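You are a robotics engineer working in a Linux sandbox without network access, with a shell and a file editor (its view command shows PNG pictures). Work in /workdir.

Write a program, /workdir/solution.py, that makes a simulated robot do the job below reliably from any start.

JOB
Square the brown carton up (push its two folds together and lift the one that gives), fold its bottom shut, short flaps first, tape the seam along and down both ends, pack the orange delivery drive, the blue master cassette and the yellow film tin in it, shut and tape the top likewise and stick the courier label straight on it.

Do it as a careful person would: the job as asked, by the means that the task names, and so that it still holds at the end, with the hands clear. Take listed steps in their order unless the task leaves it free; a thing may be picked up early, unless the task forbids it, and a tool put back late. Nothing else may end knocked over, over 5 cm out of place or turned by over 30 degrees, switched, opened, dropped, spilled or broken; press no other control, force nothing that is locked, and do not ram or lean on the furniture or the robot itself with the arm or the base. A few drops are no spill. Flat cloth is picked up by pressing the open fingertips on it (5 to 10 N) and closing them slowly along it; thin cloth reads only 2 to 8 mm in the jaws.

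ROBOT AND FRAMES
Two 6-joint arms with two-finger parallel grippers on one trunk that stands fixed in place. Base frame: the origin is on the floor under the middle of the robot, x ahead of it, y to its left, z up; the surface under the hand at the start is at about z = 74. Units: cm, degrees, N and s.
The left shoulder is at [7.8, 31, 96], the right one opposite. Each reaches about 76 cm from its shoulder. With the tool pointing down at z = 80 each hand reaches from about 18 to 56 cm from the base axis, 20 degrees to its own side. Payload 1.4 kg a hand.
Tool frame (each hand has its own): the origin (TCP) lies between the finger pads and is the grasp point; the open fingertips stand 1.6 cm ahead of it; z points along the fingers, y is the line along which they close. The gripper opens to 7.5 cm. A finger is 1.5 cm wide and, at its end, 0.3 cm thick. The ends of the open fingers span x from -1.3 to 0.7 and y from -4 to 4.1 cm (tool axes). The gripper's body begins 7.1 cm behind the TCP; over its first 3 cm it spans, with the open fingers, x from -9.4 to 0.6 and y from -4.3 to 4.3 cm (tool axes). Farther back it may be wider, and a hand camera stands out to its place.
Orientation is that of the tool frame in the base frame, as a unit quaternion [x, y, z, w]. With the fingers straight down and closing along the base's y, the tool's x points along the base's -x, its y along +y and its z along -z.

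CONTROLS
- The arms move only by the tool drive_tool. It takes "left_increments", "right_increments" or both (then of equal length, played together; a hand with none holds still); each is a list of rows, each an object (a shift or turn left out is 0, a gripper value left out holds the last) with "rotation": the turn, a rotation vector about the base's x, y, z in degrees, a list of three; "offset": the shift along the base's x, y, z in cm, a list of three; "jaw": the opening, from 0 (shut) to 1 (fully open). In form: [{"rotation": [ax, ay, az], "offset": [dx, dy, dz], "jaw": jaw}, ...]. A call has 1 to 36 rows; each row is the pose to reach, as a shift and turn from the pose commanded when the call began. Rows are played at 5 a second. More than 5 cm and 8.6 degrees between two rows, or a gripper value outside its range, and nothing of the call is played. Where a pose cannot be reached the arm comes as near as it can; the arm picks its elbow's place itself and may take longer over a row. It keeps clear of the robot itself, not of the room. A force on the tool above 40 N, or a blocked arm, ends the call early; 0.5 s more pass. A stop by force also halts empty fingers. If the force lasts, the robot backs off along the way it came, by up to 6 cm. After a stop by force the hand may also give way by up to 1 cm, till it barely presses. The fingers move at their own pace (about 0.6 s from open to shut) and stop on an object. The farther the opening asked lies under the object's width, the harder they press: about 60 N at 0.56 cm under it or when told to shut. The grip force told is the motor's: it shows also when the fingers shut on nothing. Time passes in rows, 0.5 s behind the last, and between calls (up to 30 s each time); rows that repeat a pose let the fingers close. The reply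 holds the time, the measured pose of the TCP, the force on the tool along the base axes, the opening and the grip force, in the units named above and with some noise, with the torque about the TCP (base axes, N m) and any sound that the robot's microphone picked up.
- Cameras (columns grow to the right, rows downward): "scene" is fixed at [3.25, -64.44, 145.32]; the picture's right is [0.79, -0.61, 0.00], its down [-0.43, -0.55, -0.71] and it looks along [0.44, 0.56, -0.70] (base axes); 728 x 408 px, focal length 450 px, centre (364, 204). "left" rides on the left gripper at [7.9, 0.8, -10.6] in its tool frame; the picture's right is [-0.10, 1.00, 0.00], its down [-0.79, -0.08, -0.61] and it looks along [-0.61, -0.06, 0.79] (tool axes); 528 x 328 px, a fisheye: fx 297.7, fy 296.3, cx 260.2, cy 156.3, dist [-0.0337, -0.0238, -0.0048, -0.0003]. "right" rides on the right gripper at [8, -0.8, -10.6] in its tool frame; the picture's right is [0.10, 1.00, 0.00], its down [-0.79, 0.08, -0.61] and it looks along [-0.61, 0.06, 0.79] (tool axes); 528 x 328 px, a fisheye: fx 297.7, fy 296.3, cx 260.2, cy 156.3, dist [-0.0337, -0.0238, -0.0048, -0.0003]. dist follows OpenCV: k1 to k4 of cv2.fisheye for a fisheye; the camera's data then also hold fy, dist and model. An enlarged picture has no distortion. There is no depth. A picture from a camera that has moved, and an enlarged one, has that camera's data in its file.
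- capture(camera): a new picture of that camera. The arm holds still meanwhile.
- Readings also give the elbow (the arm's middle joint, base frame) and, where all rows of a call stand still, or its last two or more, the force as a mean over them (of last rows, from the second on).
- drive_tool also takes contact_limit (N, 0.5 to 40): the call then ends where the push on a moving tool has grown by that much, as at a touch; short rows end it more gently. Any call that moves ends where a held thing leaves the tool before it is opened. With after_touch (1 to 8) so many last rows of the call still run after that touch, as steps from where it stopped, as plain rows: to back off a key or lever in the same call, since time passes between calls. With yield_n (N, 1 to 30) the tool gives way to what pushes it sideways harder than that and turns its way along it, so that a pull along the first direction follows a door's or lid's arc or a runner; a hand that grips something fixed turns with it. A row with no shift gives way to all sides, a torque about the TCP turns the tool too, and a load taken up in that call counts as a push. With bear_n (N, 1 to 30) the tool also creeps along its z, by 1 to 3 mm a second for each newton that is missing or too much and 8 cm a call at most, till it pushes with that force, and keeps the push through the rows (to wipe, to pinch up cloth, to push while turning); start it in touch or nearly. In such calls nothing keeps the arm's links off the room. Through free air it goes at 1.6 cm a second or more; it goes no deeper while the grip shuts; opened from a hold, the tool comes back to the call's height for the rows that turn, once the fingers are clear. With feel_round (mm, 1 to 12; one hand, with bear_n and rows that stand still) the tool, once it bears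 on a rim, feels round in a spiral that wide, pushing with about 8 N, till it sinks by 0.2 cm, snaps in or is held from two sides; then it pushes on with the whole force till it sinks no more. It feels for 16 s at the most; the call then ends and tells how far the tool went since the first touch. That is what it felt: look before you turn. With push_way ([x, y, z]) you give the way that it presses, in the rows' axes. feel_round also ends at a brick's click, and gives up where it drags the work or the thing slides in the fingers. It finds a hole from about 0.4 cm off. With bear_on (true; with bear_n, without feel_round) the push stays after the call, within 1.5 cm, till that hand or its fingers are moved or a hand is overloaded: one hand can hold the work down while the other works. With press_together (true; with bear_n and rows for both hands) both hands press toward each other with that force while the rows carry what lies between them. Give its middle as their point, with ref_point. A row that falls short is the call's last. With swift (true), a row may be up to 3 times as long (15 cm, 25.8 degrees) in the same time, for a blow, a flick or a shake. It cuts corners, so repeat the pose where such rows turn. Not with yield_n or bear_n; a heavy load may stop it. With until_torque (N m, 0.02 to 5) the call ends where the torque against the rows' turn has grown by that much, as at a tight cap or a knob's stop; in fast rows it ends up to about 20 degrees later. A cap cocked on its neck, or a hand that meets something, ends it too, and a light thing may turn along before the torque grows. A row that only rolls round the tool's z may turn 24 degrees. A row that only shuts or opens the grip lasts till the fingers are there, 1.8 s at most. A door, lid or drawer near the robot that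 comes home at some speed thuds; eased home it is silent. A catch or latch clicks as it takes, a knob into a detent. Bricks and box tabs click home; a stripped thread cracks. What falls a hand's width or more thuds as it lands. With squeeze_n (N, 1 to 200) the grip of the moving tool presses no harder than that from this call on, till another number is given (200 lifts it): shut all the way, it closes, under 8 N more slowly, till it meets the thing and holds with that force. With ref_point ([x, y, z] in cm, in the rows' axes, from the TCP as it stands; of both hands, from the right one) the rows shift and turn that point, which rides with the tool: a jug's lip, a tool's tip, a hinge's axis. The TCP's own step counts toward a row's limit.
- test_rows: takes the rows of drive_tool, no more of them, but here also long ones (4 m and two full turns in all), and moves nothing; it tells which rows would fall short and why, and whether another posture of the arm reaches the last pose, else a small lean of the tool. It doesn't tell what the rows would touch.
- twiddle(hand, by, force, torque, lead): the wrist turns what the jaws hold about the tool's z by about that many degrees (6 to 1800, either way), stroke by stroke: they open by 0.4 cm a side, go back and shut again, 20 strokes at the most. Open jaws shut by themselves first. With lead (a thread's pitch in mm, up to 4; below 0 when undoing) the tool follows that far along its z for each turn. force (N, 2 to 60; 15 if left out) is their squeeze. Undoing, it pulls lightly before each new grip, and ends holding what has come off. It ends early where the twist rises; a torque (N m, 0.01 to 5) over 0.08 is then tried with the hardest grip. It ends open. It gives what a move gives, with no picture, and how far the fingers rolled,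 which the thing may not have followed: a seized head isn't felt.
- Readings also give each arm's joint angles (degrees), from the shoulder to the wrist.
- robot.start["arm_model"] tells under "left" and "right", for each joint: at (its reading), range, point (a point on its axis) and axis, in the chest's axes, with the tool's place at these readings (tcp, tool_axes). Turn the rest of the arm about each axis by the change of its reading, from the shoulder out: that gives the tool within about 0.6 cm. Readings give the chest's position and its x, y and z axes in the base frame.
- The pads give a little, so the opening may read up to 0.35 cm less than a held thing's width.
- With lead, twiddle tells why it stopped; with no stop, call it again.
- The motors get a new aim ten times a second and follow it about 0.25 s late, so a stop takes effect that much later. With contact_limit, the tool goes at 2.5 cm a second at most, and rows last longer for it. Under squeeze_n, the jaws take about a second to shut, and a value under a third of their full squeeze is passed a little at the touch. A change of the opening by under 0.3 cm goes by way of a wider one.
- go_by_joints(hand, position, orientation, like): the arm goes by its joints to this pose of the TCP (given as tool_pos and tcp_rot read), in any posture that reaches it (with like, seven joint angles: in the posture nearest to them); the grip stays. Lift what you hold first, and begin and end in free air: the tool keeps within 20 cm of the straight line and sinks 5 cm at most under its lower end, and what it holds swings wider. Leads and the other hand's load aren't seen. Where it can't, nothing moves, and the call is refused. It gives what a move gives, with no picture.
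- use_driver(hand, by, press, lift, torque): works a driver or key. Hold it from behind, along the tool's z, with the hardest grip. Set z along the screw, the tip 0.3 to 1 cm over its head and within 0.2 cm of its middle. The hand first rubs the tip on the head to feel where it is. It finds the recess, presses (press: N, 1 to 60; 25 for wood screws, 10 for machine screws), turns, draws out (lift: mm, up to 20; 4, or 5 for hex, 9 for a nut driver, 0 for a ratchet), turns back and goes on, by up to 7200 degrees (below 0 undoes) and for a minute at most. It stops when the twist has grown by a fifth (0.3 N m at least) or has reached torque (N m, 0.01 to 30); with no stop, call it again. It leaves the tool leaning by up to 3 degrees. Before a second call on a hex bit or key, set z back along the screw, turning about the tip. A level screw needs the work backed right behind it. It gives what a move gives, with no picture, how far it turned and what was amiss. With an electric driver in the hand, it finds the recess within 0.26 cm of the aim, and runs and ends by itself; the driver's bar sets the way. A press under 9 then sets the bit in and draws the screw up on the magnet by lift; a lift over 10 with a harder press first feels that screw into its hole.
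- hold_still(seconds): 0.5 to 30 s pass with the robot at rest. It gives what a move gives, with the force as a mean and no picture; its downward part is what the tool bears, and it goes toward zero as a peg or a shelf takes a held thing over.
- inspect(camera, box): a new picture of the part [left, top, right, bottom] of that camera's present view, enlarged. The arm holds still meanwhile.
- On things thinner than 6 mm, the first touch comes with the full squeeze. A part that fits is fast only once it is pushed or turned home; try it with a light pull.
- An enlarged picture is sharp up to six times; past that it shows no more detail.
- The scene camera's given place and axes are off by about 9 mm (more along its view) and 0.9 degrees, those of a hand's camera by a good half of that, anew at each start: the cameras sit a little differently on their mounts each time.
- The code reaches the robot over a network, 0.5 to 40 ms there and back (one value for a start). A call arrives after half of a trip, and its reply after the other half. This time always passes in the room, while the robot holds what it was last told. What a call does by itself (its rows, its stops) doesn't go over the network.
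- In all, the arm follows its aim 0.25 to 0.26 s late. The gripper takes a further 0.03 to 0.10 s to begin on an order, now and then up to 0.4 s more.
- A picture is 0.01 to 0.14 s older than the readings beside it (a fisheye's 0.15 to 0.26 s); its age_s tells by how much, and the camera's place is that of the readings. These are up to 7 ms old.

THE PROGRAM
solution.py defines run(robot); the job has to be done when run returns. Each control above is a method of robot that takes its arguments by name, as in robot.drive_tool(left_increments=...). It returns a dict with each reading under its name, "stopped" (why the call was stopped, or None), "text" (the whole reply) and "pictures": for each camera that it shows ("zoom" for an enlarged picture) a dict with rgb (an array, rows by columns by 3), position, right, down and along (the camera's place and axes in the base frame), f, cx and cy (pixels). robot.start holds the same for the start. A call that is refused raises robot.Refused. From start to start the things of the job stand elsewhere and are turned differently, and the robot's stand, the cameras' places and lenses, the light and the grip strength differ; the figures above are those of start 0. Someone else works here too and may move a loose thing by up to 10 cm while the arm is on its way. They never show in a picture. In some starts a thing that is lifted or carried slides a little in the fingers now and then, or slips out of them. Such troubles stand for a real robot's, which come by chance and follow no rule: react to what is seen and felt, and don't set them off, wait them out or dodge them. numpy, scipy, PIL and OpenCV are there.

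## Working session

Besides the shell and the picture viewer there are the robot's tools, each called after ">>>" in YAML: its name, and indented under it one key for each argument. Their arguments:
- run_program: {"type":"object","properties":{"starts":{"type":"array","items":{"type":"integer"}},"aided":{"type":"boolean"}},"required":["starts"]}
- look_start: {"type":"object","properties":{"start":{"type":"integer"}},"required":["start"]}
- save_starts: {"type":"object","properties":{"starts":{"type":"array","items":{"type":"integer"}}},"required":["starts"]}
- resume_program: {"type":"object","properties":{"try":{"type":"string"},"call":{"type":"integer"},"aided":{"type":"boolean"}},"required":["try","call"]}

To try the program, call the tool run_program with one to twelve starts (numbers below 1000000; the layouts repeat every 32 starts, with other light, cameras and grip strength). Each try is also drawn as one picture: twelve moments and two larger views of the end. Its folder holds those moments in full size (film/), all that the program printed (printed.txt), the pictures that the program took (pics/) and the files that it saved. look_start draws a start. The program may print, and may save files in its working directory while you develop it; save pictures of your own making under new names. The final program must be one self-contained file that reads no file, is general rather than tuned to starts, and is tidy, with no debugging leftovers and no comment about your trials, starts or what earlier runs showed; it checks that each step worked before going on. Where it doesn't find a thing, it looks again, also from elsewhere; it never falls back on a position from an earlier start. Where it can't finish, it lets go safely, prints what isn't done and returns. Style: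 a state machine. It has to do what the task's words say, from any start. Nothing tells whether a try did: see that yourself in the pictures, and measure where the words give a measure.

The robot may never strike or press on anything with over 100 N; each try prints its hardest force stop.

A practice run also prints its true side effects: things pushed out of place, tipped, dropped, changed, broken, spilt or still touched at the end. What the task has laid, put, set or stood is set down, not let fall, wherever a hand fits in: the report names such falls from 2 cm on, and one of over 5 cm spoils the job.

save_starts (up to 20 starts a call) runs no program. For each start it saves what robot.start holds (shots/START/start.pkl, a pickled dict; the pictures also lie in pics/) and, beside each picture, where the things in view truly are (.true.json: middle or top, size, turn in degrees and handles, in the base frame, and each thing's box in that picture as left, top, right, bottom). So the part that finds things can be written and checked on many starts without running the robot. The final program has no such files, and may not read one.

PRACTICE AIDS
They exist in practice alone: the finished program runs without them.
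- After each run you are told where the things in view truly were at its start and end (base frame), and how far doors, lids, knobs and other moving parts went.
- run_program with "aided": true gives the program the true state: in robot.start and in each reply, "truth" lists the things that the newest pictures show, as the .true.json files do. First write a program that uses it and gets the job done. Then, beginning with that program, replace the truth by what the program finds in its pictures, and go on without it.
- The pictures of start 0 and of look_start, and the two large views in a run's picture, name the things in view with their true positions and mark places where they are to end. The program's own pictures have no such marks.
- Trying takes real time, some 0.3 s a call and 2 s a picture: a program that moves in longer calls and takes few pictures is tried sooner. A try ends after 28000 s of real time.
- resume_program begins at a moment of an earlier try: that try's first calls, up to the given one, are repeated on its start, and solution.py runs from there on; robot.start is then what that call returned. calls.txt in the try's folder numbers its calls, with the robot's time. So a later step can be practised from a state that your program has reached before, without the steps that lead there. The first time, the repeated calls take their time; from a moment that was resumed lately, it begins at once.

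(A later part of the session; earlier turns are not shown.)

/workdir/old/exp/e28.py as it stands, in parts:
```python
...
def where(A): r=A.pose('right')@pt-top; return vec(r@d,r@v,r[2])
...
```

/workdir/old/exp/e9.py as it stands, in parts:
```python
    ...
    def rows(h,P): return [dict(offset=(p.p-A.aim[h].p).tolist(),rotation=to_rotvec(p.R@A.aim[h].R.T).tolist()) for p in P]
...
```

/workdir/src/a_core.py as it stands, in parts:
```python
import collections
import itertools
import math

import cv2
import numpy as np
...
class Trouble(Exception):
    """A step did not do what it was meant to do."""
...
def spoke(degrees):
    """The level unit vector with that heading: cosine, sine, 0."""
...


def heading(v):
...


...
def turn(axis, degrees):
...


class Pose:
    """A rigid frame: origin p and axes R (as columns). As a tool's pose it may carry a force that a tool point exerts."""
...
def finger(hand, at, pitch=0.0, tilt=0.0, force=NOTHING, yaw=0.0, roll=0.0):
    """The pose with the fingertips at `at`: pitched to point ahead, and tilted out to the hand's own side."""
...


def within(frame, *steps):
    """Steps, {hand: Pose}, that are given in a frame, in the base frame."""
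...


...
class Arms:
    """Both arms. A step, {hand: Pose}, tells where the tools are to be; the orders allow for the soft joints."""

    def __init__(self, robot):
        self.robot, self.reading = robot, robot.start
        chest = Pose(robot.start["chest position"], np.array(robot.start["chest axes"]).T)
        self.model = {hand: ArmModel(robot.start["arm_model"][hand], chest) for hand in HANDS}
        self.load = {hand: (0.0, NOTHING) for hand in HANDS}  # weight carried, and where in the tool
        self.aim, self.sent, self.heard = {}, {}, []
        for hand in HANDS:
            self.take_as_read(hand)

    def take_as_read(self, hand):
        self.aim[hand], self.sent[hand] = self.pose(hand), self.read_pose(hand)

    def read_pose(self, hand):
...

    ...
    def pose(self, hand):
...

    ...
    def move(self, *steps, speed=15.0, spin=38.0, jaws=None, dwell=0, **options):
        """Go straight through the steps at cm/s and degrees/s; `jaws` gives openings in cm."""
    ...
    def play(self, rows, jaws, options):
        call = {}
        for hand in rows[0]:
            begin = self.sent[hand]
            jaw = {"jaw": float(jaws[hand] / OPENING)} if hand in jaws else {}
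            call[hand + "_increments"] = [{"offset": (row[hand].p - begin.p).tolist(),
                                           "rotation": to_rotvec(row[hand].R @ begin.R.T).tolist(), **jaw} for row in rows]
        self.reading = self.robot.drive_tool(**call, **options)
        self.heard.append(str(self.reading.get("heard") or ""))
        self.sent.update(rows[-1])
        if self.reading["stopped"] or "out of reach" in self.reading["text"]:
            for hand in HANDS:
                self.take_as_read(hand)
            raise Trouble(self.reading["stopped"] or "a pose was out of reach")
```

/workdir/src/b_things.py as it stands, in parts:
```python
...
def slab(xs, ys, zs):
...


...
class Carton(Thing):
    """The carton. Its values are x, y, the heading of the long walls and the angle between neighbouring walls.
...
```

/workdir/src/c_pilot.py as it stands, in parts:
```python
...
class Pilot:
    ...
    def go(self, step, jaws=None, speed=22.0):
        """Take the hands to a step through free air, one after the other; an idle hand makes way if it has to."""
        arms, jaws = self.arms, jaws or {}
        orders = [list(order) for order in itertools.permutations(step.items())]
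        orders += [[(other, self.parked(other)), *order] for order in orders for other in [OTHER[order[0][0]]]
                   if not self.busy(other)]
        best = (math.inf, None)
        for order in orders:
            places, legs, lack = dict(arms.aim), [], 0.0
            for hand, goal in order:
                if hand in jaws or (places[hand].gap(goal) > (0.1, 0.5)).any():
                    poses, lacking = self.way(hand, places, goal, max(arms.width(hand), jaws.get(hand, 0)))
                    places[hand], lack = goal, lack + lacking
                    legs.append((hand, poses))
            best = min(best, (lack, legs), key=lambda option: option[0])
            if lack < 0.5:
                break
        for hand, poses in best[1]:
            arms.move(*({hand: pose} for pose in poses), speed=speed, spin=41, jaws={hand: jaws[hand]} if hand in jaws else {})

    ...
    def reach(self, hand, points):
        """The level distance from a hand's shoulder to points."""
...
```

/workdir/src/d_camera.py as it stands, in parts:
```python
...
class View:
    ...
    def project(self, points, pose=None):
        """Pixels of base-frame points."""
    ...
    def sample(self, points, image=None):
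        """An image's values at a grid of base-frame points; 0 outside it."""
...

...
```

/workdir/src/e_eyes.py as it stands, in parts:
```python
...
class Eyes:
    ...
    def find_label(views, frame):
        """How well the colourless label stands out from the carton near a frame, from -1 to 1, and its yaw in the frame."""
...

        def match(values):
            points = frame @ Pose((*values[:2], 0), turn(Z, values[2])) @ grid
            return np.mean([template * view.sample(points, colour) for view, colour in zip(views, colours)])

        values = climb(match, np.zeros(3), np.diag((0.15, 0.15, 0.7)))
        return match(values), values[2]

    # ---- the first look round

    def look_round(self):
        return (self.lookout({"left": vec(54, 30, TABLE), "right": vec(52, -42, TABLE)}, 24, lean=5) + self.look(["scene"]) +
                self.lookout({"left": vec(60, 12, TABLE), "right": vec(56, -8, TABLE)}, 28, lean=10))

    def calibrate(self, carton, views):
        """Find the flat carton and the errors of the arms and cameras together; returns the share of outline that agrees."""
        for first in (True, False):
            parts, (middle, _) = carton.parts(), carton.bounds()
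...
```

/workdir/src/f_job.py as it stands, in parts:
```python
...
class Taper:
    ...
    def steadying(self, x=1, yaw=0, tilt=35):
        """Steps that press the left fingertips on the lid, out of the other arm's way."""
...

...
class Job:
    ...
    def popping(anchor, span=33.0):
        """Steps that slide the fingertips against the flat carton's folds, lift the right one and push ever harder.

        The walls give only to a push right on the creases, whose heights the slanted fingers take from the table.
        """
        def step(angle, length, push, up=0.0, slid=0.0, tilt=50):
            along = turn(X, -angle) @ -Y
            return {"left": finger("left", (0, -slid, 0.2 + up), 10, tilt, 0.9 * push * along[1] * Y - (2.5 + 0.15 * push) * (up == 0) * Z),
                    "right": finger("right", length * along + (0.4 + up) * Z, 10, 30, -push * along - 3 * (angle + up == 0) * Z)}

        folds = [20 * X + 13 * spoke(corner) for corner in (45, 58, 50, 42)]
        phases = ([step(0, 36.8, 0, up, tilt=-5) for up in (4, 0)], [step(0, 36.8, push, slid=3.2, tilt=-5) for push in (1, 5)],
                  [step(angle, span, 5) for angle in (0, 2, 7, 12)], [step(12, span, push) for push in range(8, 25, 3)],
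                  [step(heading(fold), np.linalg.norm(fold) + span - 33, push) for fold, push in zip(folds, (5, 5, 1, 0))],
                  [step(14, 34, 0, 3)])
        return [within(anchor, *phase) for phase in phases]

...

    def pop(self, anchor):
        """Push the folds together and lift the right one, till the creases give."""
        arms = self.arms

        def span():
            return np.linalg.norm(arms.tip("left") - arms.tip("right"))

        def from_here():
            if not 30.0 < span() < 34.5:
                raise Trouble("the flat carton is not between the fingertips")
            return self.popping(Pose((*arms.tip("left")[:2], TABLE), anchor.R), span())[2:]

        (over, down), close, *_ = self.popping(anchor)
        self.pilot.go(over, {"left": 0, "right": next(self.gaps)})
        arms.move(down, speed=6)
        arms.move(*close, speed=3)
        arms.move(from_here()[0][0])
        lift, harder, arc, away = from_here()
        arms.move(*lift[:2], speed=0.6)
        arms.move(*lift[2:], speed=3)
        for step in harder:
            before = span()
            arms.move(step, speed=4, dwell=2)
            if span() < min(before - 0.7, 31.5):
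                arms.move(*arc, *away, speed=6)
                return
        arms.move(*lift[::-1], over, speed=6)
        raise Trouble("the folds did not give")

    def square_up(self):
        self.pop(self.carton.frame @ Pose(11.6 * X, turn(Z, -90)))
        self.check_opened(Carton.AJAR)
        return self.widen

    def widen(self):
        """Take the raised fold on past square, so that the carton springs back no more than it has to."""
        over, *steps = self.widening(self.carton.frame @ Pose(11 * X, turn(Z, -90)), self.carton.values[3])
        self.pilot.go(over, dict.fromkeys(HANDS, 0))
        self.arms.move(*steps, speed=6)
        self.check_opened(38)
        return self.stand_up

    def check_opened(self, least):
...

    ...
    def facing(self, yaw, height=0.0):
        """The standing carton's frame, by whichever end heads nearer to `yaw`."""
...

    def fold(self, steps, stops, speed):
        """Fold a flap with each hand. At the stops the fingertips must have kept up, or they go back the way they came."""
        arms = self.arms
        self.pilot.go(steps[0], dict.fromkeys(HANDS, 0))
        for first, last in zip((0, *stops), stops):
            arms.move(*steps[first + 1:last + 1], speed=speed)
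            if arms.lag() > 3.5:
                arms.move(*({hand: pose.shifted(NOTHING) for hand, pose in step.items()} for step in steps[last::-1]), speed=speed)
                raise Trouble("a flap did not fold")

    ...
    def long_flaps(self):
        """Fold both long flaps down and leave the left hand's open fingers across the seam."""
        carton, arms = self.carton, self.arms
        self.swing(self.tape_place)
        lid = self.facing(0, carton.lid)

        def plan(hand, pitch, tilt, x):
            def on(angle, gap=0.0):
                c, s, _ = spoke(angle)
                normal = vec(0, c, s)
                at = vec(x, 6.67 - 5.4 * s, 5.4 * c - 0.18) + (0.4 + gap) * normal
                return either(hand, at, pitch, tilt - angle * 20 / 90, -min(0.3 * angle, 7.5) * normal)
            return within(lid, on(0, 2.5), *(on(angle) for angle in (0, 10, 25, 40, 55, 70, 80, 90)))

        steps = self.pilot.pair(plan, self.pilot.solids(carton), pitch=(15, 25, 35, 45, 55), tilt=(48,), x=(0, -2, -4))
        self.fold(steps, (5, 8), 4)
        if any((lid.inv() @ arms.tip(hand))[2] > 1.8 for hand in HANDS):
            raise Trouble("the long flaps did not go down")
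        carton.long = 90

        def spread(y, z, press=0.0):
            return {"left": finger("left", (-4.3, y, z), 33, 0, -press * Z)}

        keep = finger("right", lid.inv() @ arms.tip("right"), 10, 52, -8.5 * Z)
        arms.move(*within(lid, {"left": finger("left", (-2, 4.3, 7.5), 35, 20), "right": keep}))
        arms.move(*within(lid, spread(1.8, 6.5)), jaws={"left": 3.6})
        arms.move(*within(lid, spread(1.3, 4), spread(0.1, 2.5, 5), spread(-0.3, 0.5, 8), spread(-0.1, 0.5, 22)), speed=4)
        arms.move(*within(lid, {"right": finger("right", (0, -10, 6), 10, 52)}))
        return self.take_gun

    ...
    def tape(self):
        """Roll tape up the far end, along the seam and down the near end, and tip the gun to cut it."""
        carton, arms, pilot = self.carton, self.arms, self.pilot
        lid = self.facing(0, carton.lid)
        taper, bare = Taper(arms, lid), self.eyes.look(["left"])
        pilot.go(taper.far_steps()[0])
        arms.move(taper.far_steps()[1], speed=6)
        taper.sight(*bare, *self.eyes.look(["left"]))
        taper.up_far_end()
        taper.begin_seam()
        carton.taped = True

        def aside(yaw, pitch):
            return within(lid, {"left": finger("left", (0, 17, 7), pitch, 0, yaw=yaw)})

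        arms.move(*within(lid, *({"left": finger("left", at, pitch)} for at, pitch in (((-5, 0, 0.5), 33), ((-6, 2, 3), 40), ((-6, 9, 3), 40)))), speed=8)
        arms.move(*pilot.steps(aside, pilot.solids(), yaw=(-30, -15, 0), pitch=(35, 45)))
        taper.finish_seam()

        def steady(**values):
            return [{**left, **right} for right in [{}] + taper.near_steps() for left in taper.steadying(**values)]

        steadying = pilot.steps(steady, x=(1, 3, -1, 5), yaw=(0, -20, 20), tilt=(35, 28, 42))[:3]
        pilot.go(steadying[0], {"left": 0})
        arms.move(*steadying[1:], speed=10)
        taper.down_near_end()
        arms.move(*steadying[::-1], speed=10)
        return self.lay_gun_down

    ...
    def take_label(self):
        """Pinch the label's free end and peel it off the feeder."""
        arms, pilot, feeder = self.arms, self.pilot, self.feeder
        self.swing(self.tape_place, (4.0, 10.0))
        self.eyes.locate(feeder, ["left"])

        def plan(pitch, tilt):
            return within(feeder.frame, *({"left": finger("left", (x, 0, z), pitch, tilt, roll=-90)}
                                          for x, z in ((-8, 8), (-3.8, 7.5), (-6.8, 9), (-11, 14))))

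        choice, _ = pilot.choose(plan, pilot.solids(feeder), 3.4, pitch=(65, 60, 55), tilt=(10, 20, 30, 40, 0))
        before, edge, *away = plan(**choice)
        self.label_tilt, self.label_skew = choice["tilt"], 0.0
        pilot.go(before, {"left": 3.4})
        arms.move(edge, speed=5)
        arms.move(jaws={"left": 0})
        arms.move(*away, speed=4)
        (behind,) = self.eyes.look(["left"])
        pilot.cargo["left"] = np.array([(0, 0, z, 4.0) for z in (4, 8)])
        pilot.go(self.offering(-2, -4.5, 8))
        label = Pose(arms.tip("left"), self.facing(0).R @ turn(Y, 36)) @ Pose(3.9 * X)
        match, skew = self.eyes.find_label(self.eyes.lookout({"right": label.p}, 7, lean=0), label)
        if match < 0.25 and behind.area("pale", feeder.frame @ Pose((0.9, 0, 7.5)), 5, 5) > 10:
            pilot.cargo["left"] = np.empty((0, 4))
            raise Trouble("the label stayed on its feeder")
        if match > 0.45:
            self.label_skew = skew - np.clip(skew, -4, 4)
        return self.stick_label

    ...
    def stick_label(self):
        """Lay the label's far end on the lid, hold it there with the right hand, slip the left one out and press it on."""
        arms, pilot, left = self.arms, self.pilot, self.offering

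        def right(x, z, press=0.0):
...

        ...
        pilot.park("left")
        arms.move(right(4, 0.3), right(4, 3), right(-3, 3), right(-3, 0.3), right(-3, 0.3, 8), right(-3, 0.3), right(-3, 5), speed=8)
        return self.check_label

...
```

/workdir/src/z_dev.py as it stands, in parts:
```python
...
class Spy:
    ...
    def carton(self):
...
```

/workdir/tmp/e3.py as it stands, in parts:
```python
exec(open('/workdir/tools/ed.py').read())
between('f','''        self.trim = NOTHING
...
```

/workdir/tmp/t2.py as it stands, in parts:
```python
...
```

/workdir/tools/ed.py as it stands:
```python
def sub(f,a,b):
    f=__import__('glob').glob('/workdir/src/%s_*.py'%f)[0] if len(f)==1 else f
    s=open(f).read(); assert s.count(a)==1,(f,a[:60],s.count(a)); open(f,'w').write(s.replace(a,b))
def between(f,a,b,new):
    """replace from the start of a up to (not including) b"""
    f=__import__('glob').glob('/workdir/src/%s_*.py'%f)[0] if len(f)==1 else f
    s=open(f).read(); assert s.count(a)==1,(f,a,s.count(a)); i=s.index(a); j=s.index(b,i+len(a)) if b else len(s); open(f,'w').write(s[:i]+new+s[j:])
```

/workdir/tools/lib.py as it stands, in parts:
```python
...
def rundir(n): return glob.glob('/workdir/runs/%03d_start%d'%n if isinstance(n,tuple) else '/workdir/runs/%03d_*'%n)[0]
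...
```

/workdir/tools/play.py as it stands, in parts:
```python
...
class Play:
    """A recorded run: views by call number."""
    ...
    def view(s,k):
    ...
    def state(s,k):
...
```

```bash
cd /workdir && cp -r src old/src_1230 && cat > /tmp/e1.py <<'E'
exec(open('/workdir/tools/ed.py').read())
sub('a','import math\n','import math\nimport re\n')
sub('a','''        self.aim, self.sent, self.heard = {}, {}, []
''','''        self.aim, self.sent, self.heard = {}, {}, []
        self.adrift = {}  # by how many cm rows have fallen short, which leaves the commanded pose unknown by that much
''')
sub('a','''        self.aim[hand], self.sent[hand] = self.pose(hand), self.read_pose(hand)
''','''        self.aim[hand], self.sent[hand], self.adrift[hand] = self.pose(hand), self.read_pose(hand), 0.0

    def anchor(self, hand):
        """Make a hand's commanded pose known again, by ordering outright the pose that it is read at."""
        if self.adrift[hand]:
            position, orientation, joints = (self.reading[hand + name] for name in ("_tool_pos", "_tcp_rot", "_joint angles"))
            self.take_as_read(hand)
            with contextlib.suppress(self.robot.Refused):
                self.reading = self.robot.go_by_joints(hand=hand, position=position, orientation=orientation, like=joints)
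''')
sub('a','import collections\n','import collections\nimport contextlib\n')
between('a','''        self.sent.update(rows[-1])
''','','''        if self.reading["stopped"]:
            for hand in HANDS:
                self.take_as_read(hand)
            raise Trouble(self.reading["stopped"])
        played = len(rows)
        for hand, row, length, angle in re.findall(self.SHORTFALL, self.reading["text"]):
            played = min(played, int(row))
            self.adrift[hand] += 0.1 + float(length) + float(angle) / 8
        self.sent.update(rows[played - 1])
        if max(self.adrift.values()) > 4.0:
            for hand in rows[0]:
                self.anchor(hand)
                self.aim[hand] = self.pose(hand)
            raise Trouble("a pose was out of reach")
        if played < len(rows):
            self.play(rows[played:], jaws, options)
''')
sub('a','''allow for the soft joints."""

''','''allow for the soft joints."""

    SHORTFALL = r"(left|right) hand out of reach.*?row (\\d+).*?short by ([\\d.]+) cm and ([\\d.]+) degrees"

''')
sub('c','''        arms, jaws = self.arms, jaws or {}
''','''        arms, jaws = self.arms, jaws or {}
        for hand in step:
            arms.anchor(hand)
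''')
# flaps
sub('f','''    def fold(self, steps, stops, speed):''','''    def fold(self, steps, stops, speed, slack=3.5):''')
sub('f','if arms.lag() > 3.5:','if arms.lag() > slack:')
sub('f','self.fold(steps, (5, 8), 4)','self.fold(steps, (5, 8), 4, 6.0 if carton.long else 3.5)')
# pop
between('f','''        folds = [20 * X''','''    def pop(self''','''        def arc(corners, pushes):
            folds = [20 * X + 13 * spoke(corner) for corner in corners]
            return [step(heading(fold), np.linalg.norm(fold) + span - 33, push) for fold, push in zip(folds, pushes)]

        phases = ([step(0, 36.8, 0, up, tilt=-5) for up in (4, 0)], [step(0, 36.8, push, slid=3.2, tilt=-5) for push in (1, 5)],
                  [step(angle, span, 8) for angle in (0, 2, 7, 12)], [step(12, span, push) for push in range(11, 25, 3)],
                  arc((45, 60, 75, 88, 106), (5, 5, 5.5, 6, 6)), arc((75, 55, 42), (2, 1, 0)) + [step(14, 34, 0, 3)])
        return [within(anchor, *phase) for phase in phases]

    @staticmethod
    def widening(anchor, corner):
        """Steps that come down beside the partly opened carton and push its raised fold on past square; and steps that let go."""
        def step(angle, push=0.0, up=0.0):
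            c, s, _ = spoke(angle)
            force = min(push / s, 9) * Y
            return {"left": finger("left", (0, up / 3, 0.1 + up), 10, max(angle - 55, -5), -0.9 * force - 4 * (up == 0) * Z),
                    "right": finger("right", (0, -21 - 13 * c - up / 3, max(13 * s - 2.3, 0.8) + up), 10, -3, force)}

        return (within(anchor, step(corner, 0, 5), step(corner), *(step(angle, 4.5) for angle in np.linspace(corner, 106, 5))),
                within(anchor, step(70, 1), step(52), step(45, 0, 6)))

''')
sub('f','lift, harder, arc, away = from_here()','lift, harder, arc, back = from_here()')
sub('f','''                arms.move(*arc, *away, speed=6)
''','''                arms.move(*arc, speed=6, dwell=2)
                arms.move(*back, speed=6)
''')
sub('f','''        self.check_opened(Carton.AJAR)
        return self.widen
''','''        self.check_opened(Carton.AJAR)
        return self.stand_up if self.carton.values[3] > 44 else self.widen
''')
sub('f','''        over, *steps = self.widening(self.carton.frame @ Pose(11 * X, turn(Z, -90)), self.carton.values[3])
        self.pilot.go(over, dict.fromkeys(HANDS, 0))
        self.arms.move(*steps, speed=6)
''','''        (over, *arc), back = self.widening(self.carton.frame @ Pose(11 * X, turn(Z, -90)), self.carton.values[3])
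        self.pilot.go(over, dict.fromkeys(HANDS, 0))
        self.arms.move(*arc, speed=5, dwell=2)
        self.arms.move(*back, speed=6)
''')
sub('f','arms.move(*steadying[1:], speed=10)','arms.move(*steadying[1:], speed=6)')
sub('f','right(-3, 0.3), right(-3, 5), speed=8)','right(-3, 0.3), right(-3, 5), speed=5)')
E
python3 /tmp/e1.py; grep -h -E 'label [-0-9]|== take_label' runs/076_*/log.txt | cut -c1-60 | paste - - - | head -14; cat tools/tv.py; cat /tmp/t2.py
```

```text
  #614 label 0.56 skew 3.5	#614 t874 == take_label L[-1.5,-4.2,8.3] F2,-2,-2 w0.0| R[-3	  #629 label 0.89 skew 1.4
  #629 label 0.78 skew 0.7	  #629 label 0.00 skew 0.0	  #530 label 0.52 skew 6.3
#530 t754 == take_label L[-1.6,-4.3,8.1] F2,-1,-1 w0.0| R[-3	  #545 label 0.90 skew -1.4	  #545 label 0.82 skew -0.7
  #545 label 0.64 skew 0.7	  #683 label 0.55 skew 8.4	#683 t925 == take_label L[-1.8,-5.3,8.5] F1,-0,-1 w0.0| R[-3
  #698 label 0.89 skew -4.2	  #698 label 0.81 skew -4.2	  #698 label 0.46 skew -4.9
  #559 label 0.54 skew 7.0	#559 t749 == take_label L[-1.8,-4.5,8.2] F0,-1,-1 w0.0| R[-3	  #574 label 0.89 skew -1.4
  #574 label 0.78 skew -2.1	  #574 label 0.46 skew -6.3	  #664 label 0.54 skew 5.6
#664 t923 == take_label L[-2.0,-4.4,8.2] F1,-0,-1 w0.0| R[-3	  #679 label 0.90 skew -1.4	  #679 label 0.79 skew -1.4
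  #679 label 0.61 skew -3.5	  #642 label 0.52 skew 2.1	#642 t879 == take_label L[-2.8,-5.1,8.4] F5,-2,-1 w0.0| R[-4
  #672 label 0.90 skew -1.4	  #672 label 0.82 skew -2.1	  #672 label 0.14 skew -21.0
  #532 label 0.53 skew 9.1	#532 t744 == take_label L[-1.7,-4.4,7.9] F-0,-0,0 w0.0| R[-3	  #547 label 0.89 skew -3.5
  #547 label 0.76 skew -3.5	  #547 label 0.81 skew -4.2	  #530 label 0.51 skew 4.9
#530 t749 == take_label L[-2.1,-5.1,8.5] F1,-1,-0 w0.0| R[-3	  #545 label 0.89 skew 0.7	  #545 label 0.76 skew 0.0
  #545 label 0.60 skew 1.4	  #640 label 0.52 skew 9.8	#640 t886 == take_label L[-1.7,-4.6,8.1] F-2,1,-0 w0.0| R[-3
# tv.py run starts: lid and near wall rectified at each check_tape
import sys,re
exec(open('/workdir/tools/play.py').read())
run=int(sys.argv[1]); tiles=[]
for st in map(int,sys.argv[2:]):
    P=Play(run,st); txt=open(rundir((run,st))+'/log.txt').read()
    ks=list(map(int,re.findall(r'#(\d+) t\d+ == check_tape',txt)))
    for k0 in ks:
        P.state(k0); J=P.job; lid=J.facing(0,J.carton.lid)
        shots=[k for k in P.shots if k<k0][-3:]; V=P.view(shots[1])
        s=np.arange(-160,105)/10; ys=np.arange(-45,46)/10
        g=np.array([[(max(u,-10.35),y,min(u+10.35,0)) for u in s] for y in ys])
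        im=V.sample(lid@g,V.rgb.astype(np.float32)).astype(np.uint8)[:,:,::-1].copy(); cv2.putText(im,'%d/%d'%(st,k0),(60,10),0,.35,(255,255,255)); tiles.append(np.pad(im,((0,2),(0,2),(0,0))))
tiles+=[0*tiles[0]]*(-len(tiles)%4)
cv2.imwrite('/workdir/tmp/a.png',np.vstack([np.hstack(tiles[i:i+4]) for i in range(0,len(tiles),4)]))
import sys,re
exec(open('/workdir/tools/play.py').read())
run=int(sys.argv[1])
for st in map(int,sys.argv[2:]):
    P=Play(run,st); txt=open(rundir((run,st))+'/log.txt').read()
    for k0 in map(int,re.findall(r'#(\d+) sight shift',txt)):
        P.state(k0); out=[]; last=None; B0=None
        for k in range(k0-3,k0+52):
            r=P.rec.get(k)
            if not r or r['name']!='drive_tool' or 'left_increments' in r['args']: continue
            A=P.A; A.reading=r['reply']; T=truth_upto(P.rec,k); g=T['red tape gun']; c=np.array(g['centre']); E=A.pose('right')@Gun.TAPING_HOLD.inv()
            B,_=true_box(T,set(truth_of(r))); B=Pose(B.p+4.98*Z,turn(Z,wrap(heading(B.R[:,0])+28,180)-28)); B0=B0 or B
            R=Rotation.align_vectors([unit(c-g['handles'][0])],[E.R@unit(vec(9.35,1.75,0))])[0].as_matrix()@E.R
            p=B.inv()@(c+R@vec(14.1,-5,0)); q=B0.inv()@(E@Gun.ROLLER); h=(r['reply'].get('heard') or '').replace('snap','S').replace('rip','r').replace(', ','')
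            if last is None or abs(p[0]-last[0])>2.6 or 'S' in h: out.append('%.0f:%.1f/%.1f%s'%(p[0],p[1],q[1],h)); last=p
            if p[0]<-11 and p[2]<-2.5: break
        print(st,k0,' '.join(out),'end %.1f/%.1f box moved'%(p[1],q[1]),f1(B0.inv()@B.p),'%.0f'%heading((B0.inv()@B).R[:,0]))
```

```bash
cd /workdir && cat > /tmp/lb.py <<'E'
import sys,re
exec(open('/workdir/tools/play.py').read())
tiles=[]
for st in (32,33,36,37,38,40,41,43,66,67):
    P=Play(76,st); txt=open(rundir((76,st))+'/log.txt').read()
    k0=int(re.findall(r'#(\d+) t\d+ == take_label',txt)[0]); P.state(k0); J=P.job
    landed=np.mean([float(x) for x in re.findall(r'label [-\d.]+ skew ([-\d.]+)',txt)[1:3]])
    V=P.view(k0); out=[]
    for slope in (18,22,26,30,36,42):
        label = Pose(P.A.tip("left"), J.facing(0).R @ turn(Y, slope)) @ Pose(3.9 * X)
        out.append('%d: %.2f %4.1f'%(slope,*P.E.find_label([V],label)))
    print(st,'uncorrected %.1f'%(landed+J.label_skew),'tilt',J.label_tilt,*out,sep=' | ')
    tiles.append(V.facing(label.p,8,80).rgb[:,:,::-1])
cv2.imwrite('tmp/a.png',np.vstack([np.hstack(tiles[:5]),np.hstack(tiles[5:])]))
E
python3 /tmp/lb.py
```

```text
32 | uncorrected 1.0 | tilt | 20 | 18: 0.21 -12.6 | 22: 0.38 -5.6 | 26: 0.41 -0.7 | 30: 0.44  0.7 | 36: 0.52  5.6 | 42: 0.57 12.6
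33 | uncorrected 1.2 | tilt | 20 | 18: 0.10 -12.6 | 22: 0.03 -4.9 | 26: 0.33 -0.7 | 30: 0.35  4.2 | 36: 0.41  7.0 | 42: 0.52 16.1
36 | uncorrected 0.2 | tilt | 10 | 18: 0.22 -18.9 | 22: 0.41 -2.8 | 26: 0.44 -0.7 | 30: 0.48  1.4 | 36: 0.57  7.0 | 42: 0.58 12.6
37 | uncorrected 1.2 | tilt | 40 | 18: 0.37 -2.1 | 22: 0.39  2.8 | 26: 0.40  4.2 | 30: 0.44  3.5 | 36: 0.53  7.7 | 42: 0.44  9.8
38 | uncorrected 0.2 | tilt | 10 | 18: 0.12 -10.5 | 22: 0.38 -8.4 | 26: 0.41 -3.5 | 30: 0.44  0.7 | 36: 0.51  5.6 | 42: 0.56 16.1
40 | uncorrected -1.8 | tilt | 10 | 18: 0.37 -12.6 | 22: 0.40 -5.6 | 26: 0.43 -0.7 | 30: 0.46 -2.1 | 36: 0.54  2.1 | 42: 0.55  6.3
41 | uncorrected 1.6 | tilt | 40 | 18: 0.17  4.9 | 22: 0.37 -5.6 | 26: 0.39  0.0 | 30: 0.42  3.5 | 36: 0.50  6.3 | 42: 0.57 15.4
43 | uncorrected 1.2 | tilt | 40 | 18: 0.39 -0.7 | 22: 0.42 -7.7 | 26: 0.46 -2.1 | 30: 0.51  3.5 | 36: 0.42  3.5 | 42: 0.36 16.8
66 | uncorrected 1.6 | tilt | 30 | 18: 0.37 -1.4 | 22: 0.39  2.8 | 26: 0.41  3.5 | 30: 0.47  4.9 | 36: 0.55  5.6 | 42: 0.40 14.0
67 | uncorrected 1.6 | tilt | 10 | 18: 0.09 -5.6 | 22: 0.08 -11.2 | 26: 0.05 -14.0 | 30: 0.34  4.9 | 36: 0.39  7.0 | 42: 0.50 14.7
```

View /workdir/tmp/a.png

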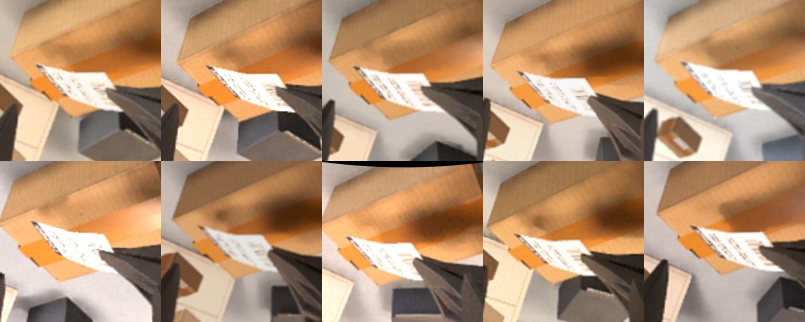

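```bash
cd /workdir && cat > /tmp/lb2.py <<'E'
import sys,re
exec(open('/workdir/tools/play.py').read())
tiles=[]
for st in (33,43):
    P=Play(76,st); txt=open(rundir((76,st))+'/log.txt').read()
    k0=int(re.findall(r'#(\d+) t\d+ == take_label',txt)[0]); P.state(k0); J=P.job
    lid=J.facing(0,J.carton.lid)
    for k in [k0]+[k for k in P.shots if k>k0][:2]:
        tiles.append(P.view(k).facing(lid@vec(9,0,-1),7,130).rgb[:,:,::-1])
cv2.imwrite('tmp/a.png',np.vstack([np.hstack(tiles[:3]),np.hstack(tiles[3:])]))
E
python3 /tmp/lb2.py; ls runs/076_start33/film
```

```text
00_0s.png
01_28s.png
02_84s.png
03_124s.png
04_187s.png
05_245s.png
06_376s.png
07_470s.png
08_545s.png
09_602s.png
10_733s.png
11_802s.png
```

View /workdir/tmp/a.png

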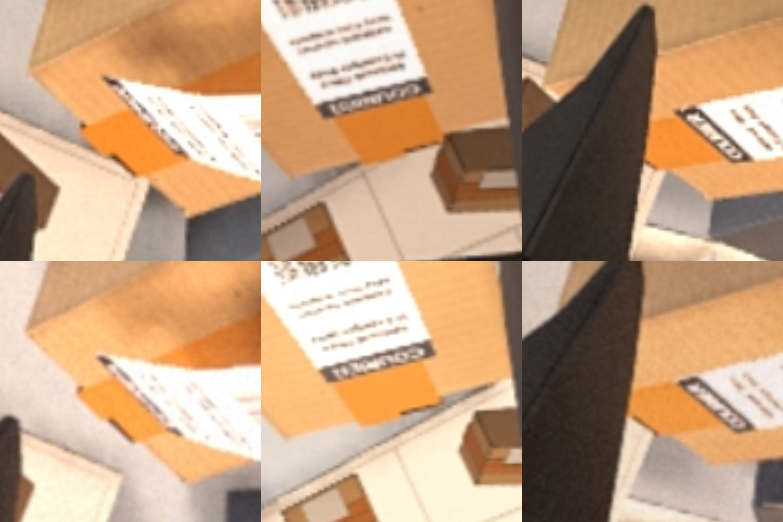

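```bash
cd /workdir && cat > /tmp/e2.py <<'E'
exec(open('/workdir/tools/ed.py').read())
sub('f','turn(Y, 36)) @ Pose(3.9 * X)','turn(Y, 30)) @ Pose(3.9 * X)')
sub('f','''        if match > 0.45:
            self.label_skew = skew - np.clip(skew, -4, 4)
''','''        if match > 0.3 and abs(skew) > 7:  # it has turned in the fingers
            self.label_skew = 0.7 * skew
''')
E
python3 /tmp/e2.py; cp /tmp/t2.py tools/side.py; python3 tools/side.py 76 32 33 37 38 39 40 41 43 66 67 2>&1 | cut -c1-230
```

```text
32 244 10:0.8/-0.1 14:0.7/-0.2 12:0.3/-0.5 9:0.2/-0.8 5:0.3/-0.5r 2:0.3/-0.4 -1:0.4/-0.5r -5:0.5/-0.3r -8:0.5/-0.2r -12:0.7/-0.3 end 1.0/-0.3 box moved 0.5,0.0,0.0 2
32 532 10:0.6/-0.1 14:1.2/0.0 12:0.1/-0.7 12:-0.1/-0.6rSr 9:0.2/-0.6 6:0.5/-0.4r 3:0.5/-0.6 -0:0.4/-0.3r -4:0.6/-0.4r -7:0.6/-0.4 -10:0.7/-0.3 -13:0.7/-0.5 end 0.9/-0.3 box moved 0.0,0.0,0.0 -0
33 201 11:1.5/0.9 15:0.5/-0.1 12:-0.1/-0.4 7:0.4/-0.3r 3:0.3/-0.3r -0:0.3/-0.4r -3:0.7/0.0r -8:0.4/-0.2r -11:1.2/0.2 end 1.2/0.0 box moved 0.0,-0.0,0.0 -0
33 448 11:0.9/0.4 15:0.6/-0.1 11:0.2/-0.2 12:0.1/-0.3rSr 9:0.1/-0.4 5:0.5/-0.2 2:0.5/-0.1r -1:0.4/-0.4r -5:0.4/-0.3r -8:-0.1/-1.2 -13:1.3/0.2 end 0.9/-0.3 box moved 0.0,-0.0,-0.0 0
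37 235 10:0.6/-0.1 14:0.3/-0.4 12:-0.1/-0.6 9:0.2/-0.6 5:0.5/-0.2 2:0.6/-0.2r -2:0.6/-0.1r -5:0.7/0.0r -9:1.2/0.3r -12:1.5/0.3 end 1.5/0.3 box moved 0.1,0.0,0.0 0
37 477 10:0.6/-0.1 14:0.5/-0.2 12:0.1/-0.2r 9:-0.1/-0.7 5:0.4/-0.4 2:0.1/-0.5 -2:0.5/-0.3r -5:0.2/-0.4r -8:0.5/-0.7r -12:0.7/-0.4 end 0.7/-0.6 box moved -0.0,-0.0,-0.0 0
38 226 10:0.2/-0.6 15:0.4/-0.5 11:-0.4/-0.9 9:-0.1/-0.8 5:0.5/-0.3 2:0.1/-0.4r -2:0.8/0.1r -5:0.9/-0.0r -8:0.8/-0.1 -12:1.3/-0.1 end 1.1/0.1 box moved 0.0,0.0,0.0 0
38 335 10:0.6/-0.3 15:0.4/-0.6 12:-0.1/-0.9 9:-0.2/-1.1 5:0.1/-0.7 2:0.3/-0.7r -2:0.3/-0.6r -5:0.2/-0.7r -8:-0.2/-1.3r -13:0.6/-0.8 end 1.8/-0.5 box moved 0.5,-0.0,-0.0 3
38 579 10:0.6/-0.3 15:0.9/-0.3 12:0.0/-0.7 9:-0.0/-0.7 5:0.3/-0.6 2:0.1/-0.6 -2:0.6/-0.5r -5:0.1/-0.9r -8:-0.3/-1.3r -13:1.0/-0.4 end 1.2/-0.5 box moved 0.0,0.0,0.0 0
39 272 11:1.5/-0.2 15:-0.2/-1.9 12:-0.6/-1.9 9:-0.6/-2.2r 5:0.2/-1.6 2:0.2/-1.5r -2:0.5/-1.3r -6:0.6/-1.2r -8:0.6/-1.5r -13:1.2/-1.0 end 1.3/-0.9 box moved 0.0,0.0,-0.0 0
39 533 10:0.7/0.0 15:0.2/-0.7 11:-0.2/-0.8 9:-0.2/-1.0r 5:0.0/-0.9 2:-0.2/-1.0 -2:-0.0/-1.1r -5:-0.7/-1.7r -8:-1.0/-2.4 -11:0.8/-0.6 -12:0.7/-1.4Sr end 0.7/-1.4 box moved -0.0,-0.0,-0.0 -0
40 305 11:1.4/0.8 15:1.1/0.3 12:-0.5/-0.9 9:0.0/-0.6 6:0.4/-0.3r 3:0.2/-0.3 0:0.1/-0.4r -3:0.4/-0.2r -7:0.3/-0.4r -12:0.8/-0.2 end 1.7/-0.4 box moved 0.2,-0.3,0.0 3
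40 562 10:0.6/0.4 14:1.3/0.8 11:0.3/0.1 9:0.3/-0.1 5:0.7/0.2r 2:0.3/0.1r -2:0.6/0.3r -6:0.6/0.1r -8:0.2/-0.4r -14:1.7/0.9 end 0.9/-0.0 box moved -0.0,0.0,-0.0 0
41 209 10:0.3/0.1 14:1.1/0.5 12:0.6/0.2 9:0.4/-0.1r 5:0.7/0.2 2:0.8/0.4r -2:0.6/0.3r -5:0.7/0.2r -8:0.6/0.0 -12:1.2/0.5 end 1.3/0.4 box moved -0.0,-0.0,0.0 0
41 451 10:0.5/-0.1 14:1.1/0.7 12:0.5/0.1 9:0.4/-0.1 5:0.7/0.1r 2:0.8/0.3r -2:0.7/0.1r -5:0.7/0.1r -8:0.4/-0.3r -13:1.1/0.3 end 1.0/0.2 box moved 0.0,0.0,0.0 -0
43 209 10:0.6/0.8 14:1.0/0.9 12:-0.1/0.4 9:0.3/0.7 5:0.5/0.7 2:0.6/0.8r -2:0.4/0.6r -5:0.6/0.8r -9:0.4/0.5r -13:0.6/0.7 end 0.5/0.4 box moved -0.0,0.0,0.0 0
43 450 10:0.5/0.5 14:1.0/1.1 11:-0.1/0.3 9:0.0/0.2 5:0.2/0.4 2:0.3/0.5r -2:0.3/0.6r -5:0.3/0.6r -8:-0.3/-0.4r -13:0.7/0.6 end 0.5/0.4 box moved 0.0,0.0,0.0 -0
66 309 10:-0.1/0.2 15:0.1/0.2 12:-0.3/0.1 9:0.2/0.2 6:0.1/0.4 2:0.6/0.7r -1:0.5/0.8r -5:0.6/0.9r -9:0.8/1.1r -12:1.2/1.3 end 1.1/0.8 box moved 0.3,0.0,0.0 1
66 562 10:0.3/0.9 15:0.7/1.2 12:0.5/1.0 12:0.5/0.9rSr 9:0.1/0.8 6:0.3/0.7r 4:0.3/0.8 0:0.4/0.9r -4:0.4/0.8r -7:0.3/0.8r -10:1.2/1.3 -13:1.2/1.2 end 0.6/0.6 box moved -0.0,-0.0,0.0 0
67 275 10:0.3/-0.1 14:1.0/0.4 12:-0.2/-0.4 9:0.2/-0.3 5:0.5/0.1 2:0.5/0.2 -2:0.4/0.1r -5:0.6/0.2r -8:0.2/-0.5 -14:1.7/1.0 end 0.9/-0.1 box moved 0.0,0.1,0.0 0
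67 521 10:0.6/0.1 15:1.5/0.7 12:0.2/-0.2 9:0.1/-0.5 5:0.5/-0.3 2:0.4/-0.1r -2:0.3/-0.3r -6:0.2/-0.6r -9:0.2/-0.7 -13:1.4/0.1 end 0.9/-0.3 box moved -0.0,-0.0,0.0 0
```

```bash
cd /workdir && cat > /tmp/e3.py <<'E'
exec(open('/workdir/tools/ed.py').read())
sub('e','''    # ---- the first look round
''','''    @staticmethod
    def tape_contrast(views, frame, xs):
        """For places along a frame's x axis, how much deeper the colour is there than on both sides; NaN where it is hidden."""
        ys, best = np.arange(-60, 61) / 10, np.full(len(xs), np.nan)
        grid = frame @ slab(xs, ys, [0]).reshape(len(xs), -1, 3)
        for view in views:
            depth = np.log(view.smooth[..., 1] + 4) - np.log(view.smooth[..., 2] + 4)
            depth, seen = (cv2.blur(view.sample(grid, image.astype(np.float32)), (11, 1)) for image in (view.strength, view.seen))
            middle = np.arange(45, 76)
            contrast = np.minimum(depth[:, middle - 13] - depth[:, middle - 37], depth[:, middle + 13] - depth[:, middle + 37])
            shows = seen[:, 20:-20].min(1) > 0.9
            best = np.fmax(best, np.where(shows, contrast[:, contrast[shows].sum(0).argmax()], np.nan))
        return best

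    # ---- the first look round
''')
E
python3 /tmp/e3.py; cat > /tmp/tc.py <<'E'
import sys,re
exec(open('/workdir/tools/play.py').read())
run=int(sys.argv[1]); tiles=[]
F=lambda v:' '.join(' --' if np.isnan(x) else '%3.0f'%(100*x) for x in v)
for st in map(int,sys.argv[2:]):
    P=Play(run,st); txt=open(rundir((run,st))+'/log.txt').read()
    for k0 in map(int,re.findall(r'#(\d+) t\d+ == check_tape',txt)):
        P.state(k0); J=P.job; lid=J.facing(0,J.carton.lid)
        V=[P.view(k) for k in [k for k in P.shots if k<k0][-3:]]
        near=lid@Pose(-10.35*X,turn(Y,90))
        print(st,k0,F(P.E.tape_contrast(V[:2],lid,np.arange(-9,9.1,1.5))),'| sc',F(np.sort(P.E.tape_contrast(V[2:],lid,np.arange(-9,9.1,1.5)))[:2]),'| near',F(P.E.tape_contrast(V[:2],near,(1,2,3,4,6.5,8))))
E
python3 /tmp/tc.py 76 32 33 36 37 38 39 40 41 43 66 67
```

```text
32 313  --  --  46  47  47  48  50  53  54  54  54  54  -- | sc  --  -- | near -12  18  17  13   7  -1
32 601 -12   5  46  50  50  52  51  52  54  55  56  56  44 | sc  --  -- | near  -9   5   3   2  -0   5
33 275  --  48  52  53  53  54  56  56  57  46  45  44  44 | sc  16  18 | near  --  --  --  52   1   1
33 517 -12  --  43  46  50  52  52  54  55  56  55  57  62 | sc  17  17 | near  -6  -2  -3  -3  -1   2
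36 377  -7   8  40  44  45  46  48  52  53  55  55  56  59 | sc  10  13 | near  -4  77  75  77  15  -2
36 670   4  16  28  37  46  51  55  57  60  60  55  56  63 | sc   4   6 | near -27  37  34  25   7  10
37 305  --  12  36  35  36  40  42  45  45  45  45  45  52 | sc  -4  -3 | near  65  57  53  54   1   0
37 546 -26 -11  38  41  42  43  42  42  43  43  44  45  52 | sc  -7  -5 | near  -4  -0  -3   1  -1  10
38 405  --  --  38  40  41  46  51  53  52  53  52  --  -- | sc   6   7 | near  --  31  23  20   3  -1
38 650 -24 -10  39  41  42  44  44  48  51  53  53  53  59 | sc   1   1 | near   6  -1  -3  -3   2   4
39 361  --  --  46  47  48  47  50  54  55  56  55  53  54 | sc  29  30 | near  64  52  47  39   2  -2
40 377  --  --  35  36  38  39  48  54  55  56  56  56  -- | sc  --  -- | near  59  71  69  40   1   7
40 629 -31   1  11  23  31  38  45  48  52  52  54  55  54 | sc  --  -- | near  52  46  47  40  24  23
41 279  --  --  50  49  46  42  47  52  38  36  --  --  -- | sc   6   7 | near  42  53  45  41  10  -0
41 519 -20  -4  38  40  41  43  46  51  54  55  --  --  -- | sc   2   3 | near  10   1  -1  -3  -1   5
43 279  --   9  32  32  36  40  43  46  46  46  46  47  49 | sc  -7  -7 | near  46  42  38  37   3   0
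43 517 -25 -10  35  40  40  42  42  45  45  46  46  47  53 | sc  -8  -8 | near  -9  -3  -3  -3  -5   2
66 378  --  --  48  48  42  48  50  52  54  55  54  --  -- | sc  45  46 | near  --  --  --   8   0  -0
66 627  --  -8  48  48  47  45  47  52  53  56  55  57  56 | sc  45  47 | near  -6  -2  -1  -1  -1   4
67 348  37  40  44  47  56  60  61  63  64  42  41  38  32 | sc  -3   0 | near  --  --  --  82   1  -3
67 595 -34  48  51  54  59  59  59  60  60  49  51  52  55 | sc  -2  -2 | near  -3   3   3   2  -0  10
```

```bash
cd /workdir && cat > /tmp/tv2.py <<'E'
import sys,re
exec(open('/workdir/tools/play.py').read())
run=int(sys.argv[1]); tiles=[]
for st in map(int,sys.argv[2:]):
    P=Play(run,st); txt=open(rundir((run,st))+'/log.txt').read()
    k0=list(map(int,re.findall(r'#(\d+) t\d+ == check_tape',txt)))[-1]
    P.state(k0); J=P.job; lid=J.facing(0,J.carton.lid); row=[]
    for k in [k for k in P.shots if k<k0][-3:-1]:
        V=P.view(k); W=V.facing(lid@vec(-2,0,-2),16,125); im=W.rgb[:,:,::-1].copy(); im[W.seen==0]//=2
        for p in W.project(lid@slab((-10.35,10.35),(-6.8,6.8),(0,))): cv2.circle(im,tuple(map(int,p)),2,(0,255,0))
        row.append(im)
    tiles.append(np.vstack(row))
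cv2.imwrite('/workdir/tmp/a.png',np.hstack(tiles))
E
python3 /tmp/tv2.py 76 37 40 43 67
```

```text
(no output)
```

View /workdir/tmp/a.png

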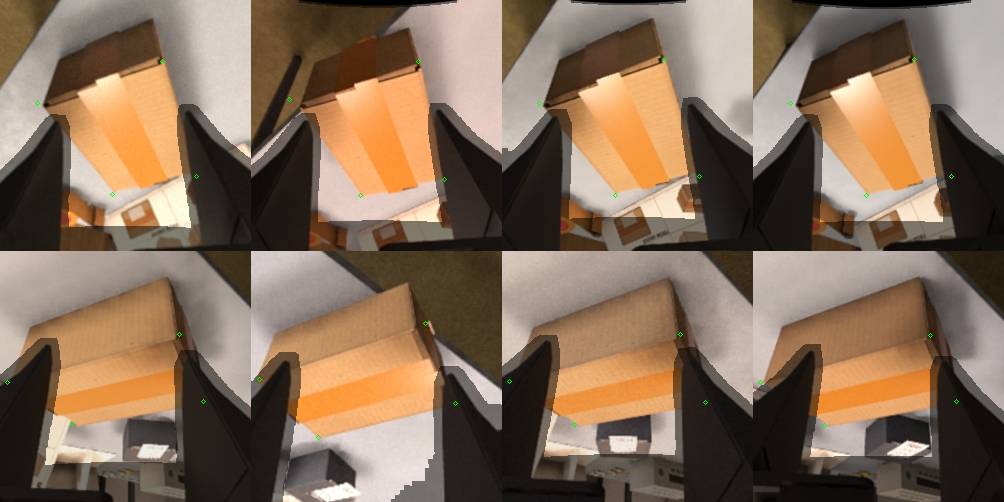

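```bash
cd /workdir && cat > /tmp/e3.py <<'E'
exec(open('/workdir/tools/ed.py').read())
between('e','''    @staticmethod
    def tape_contrast''','''    # ---- the first look round
''','''    @staticmethod
    def tape_contrast(views, frame, xs):
        """For places along a frame's x axis, the step in colour at both edges of the tape; NaN where it is hidden."""
        ys, best, middle = np.arange(-50, 51) / 10, np.full(len(xs), np.nan), np.arange(35, 66)
        grid = frame @ slab(np.add.outer(xs, (-0.3, 0, 0.3)).ravel(), ys, [0]).reshape(-1, len(ys), 3)
        for view in views:
            logs = cv2.blur(np.log(view.sample(grid, view.smooth) + 4), (7, 3))[1::3]
            steps = [logs[:, middle + 18 * side] - logs[:, middle + 30 * side] for side in (1, -1)]
            contrast = np.sqrt(np.maximum((steps[0] * steps[1]).sum(-1), 0))
            shows = view.sample(grid, view.seen)[1::3, 15:-15].all(1)
            best = np.fmax(best, np.where(shows, contrast[:, contrast[shows].sum(0).argmax()], np.nan))
        return best

''')
E
python3 /tmp/e3.py; python3 /tmp/tc.py 76 32 33 36 37 38 39 40 41 43 66 67
```

```text
32 313  --  57  62  60  62  64  65  66  67  69  67  67  64 | sc  --  -- | near   0  27  21  17   9   1
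32 601   9   0  54  59  62  65  65  67  69  70  71  71  35 | sc  --  -- | near  50  10  13  18  25  27
33 275  67  66  69  67  67  68  68  68  70  69  55  54  48 | sc  14  14 | near  --  --  80  74   7   0
33 517   9   0  48  55  61  63  66  69  71  73  72  74  53 | sc  14  14 | near  36  15  24  28  35  51
36 377  22  44  47  50  51  55  61  65  67  68  69  69  61 | sc   9  13 | near   0  91  89  88  24   0
36 670  47  16  33  45  56  63  67  71  71  72  68  70  83 | sc   8  10 | near   0  44  38  30  13  33
37 305   0  49  47  46  46  49  53  58  60  59  59  58  65 | sc   8  16 | near  58  71  69  63   5   0
37 546  40  48  49  53  55  58  56  59  57  59  57  58  61 | sc  11  14 | near  23   8  18  18  22  33
38 405  --  45  49  49  53  58  64  68  69  69  67  66  78 | sc   0  10 | near  --  39  28  23   6  19
38 650  46  13  48  53  55  57  59  65  66  68  67  67  82 | sc  11  12 | near  33  15  19  25  27  35
39 361  --  --  58  58  56  61  64  69  72  71  71  68  80 | sc  28  32 | near  71  66  62  50   8   0
40 377  --  --  54  51  49  57  64  68  72  72  72  71  71 | sc  --  -- | near  40  89  86  50   2  17
40 629  51   7  13  29  41  51  59  63  66  69  70  70  72 | sc  --  -- | near  60  55  53  69  32  60
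41 279  --  --  65  60  54  57  62  68  70  71  71  70  -- | sc   8   8 | near  24  72  61  52  18   0
41 519  40   5  47  50  51  56  61  67  68  71  70  71  88 | sc   3   3 | near   0   3  14  21  25  39
43 279  15   0  44  43  46  51  55  59  61  62  61  61  62 | sc  21  30 | near  53  56  49  46   6   0
43 517  37   0  45  50  53  56  55  60  61  62  61  61  67 | sc  35  46 | near  24   7  21  24  26  43
66 378  --   0  58  56  57  62  64  65  68  69  69  69  -- | sc  47  49 | near  --  --   9   7   0   0
66 627  32   0  54  57  60  61  64  70  71  73  73  74  57 | sc  49  52 | near  34  16  23  28  31  50
67 348  47  49  53  61  71  74  73  74  77  76  51  49  40 | sc   8  10 | near 119 113 106 106   6   2
67 595  69  55  61  67  71  73  73  73  72  64  65  67  75 | sc   7  10 | near  19  16  17  21  32  43
```

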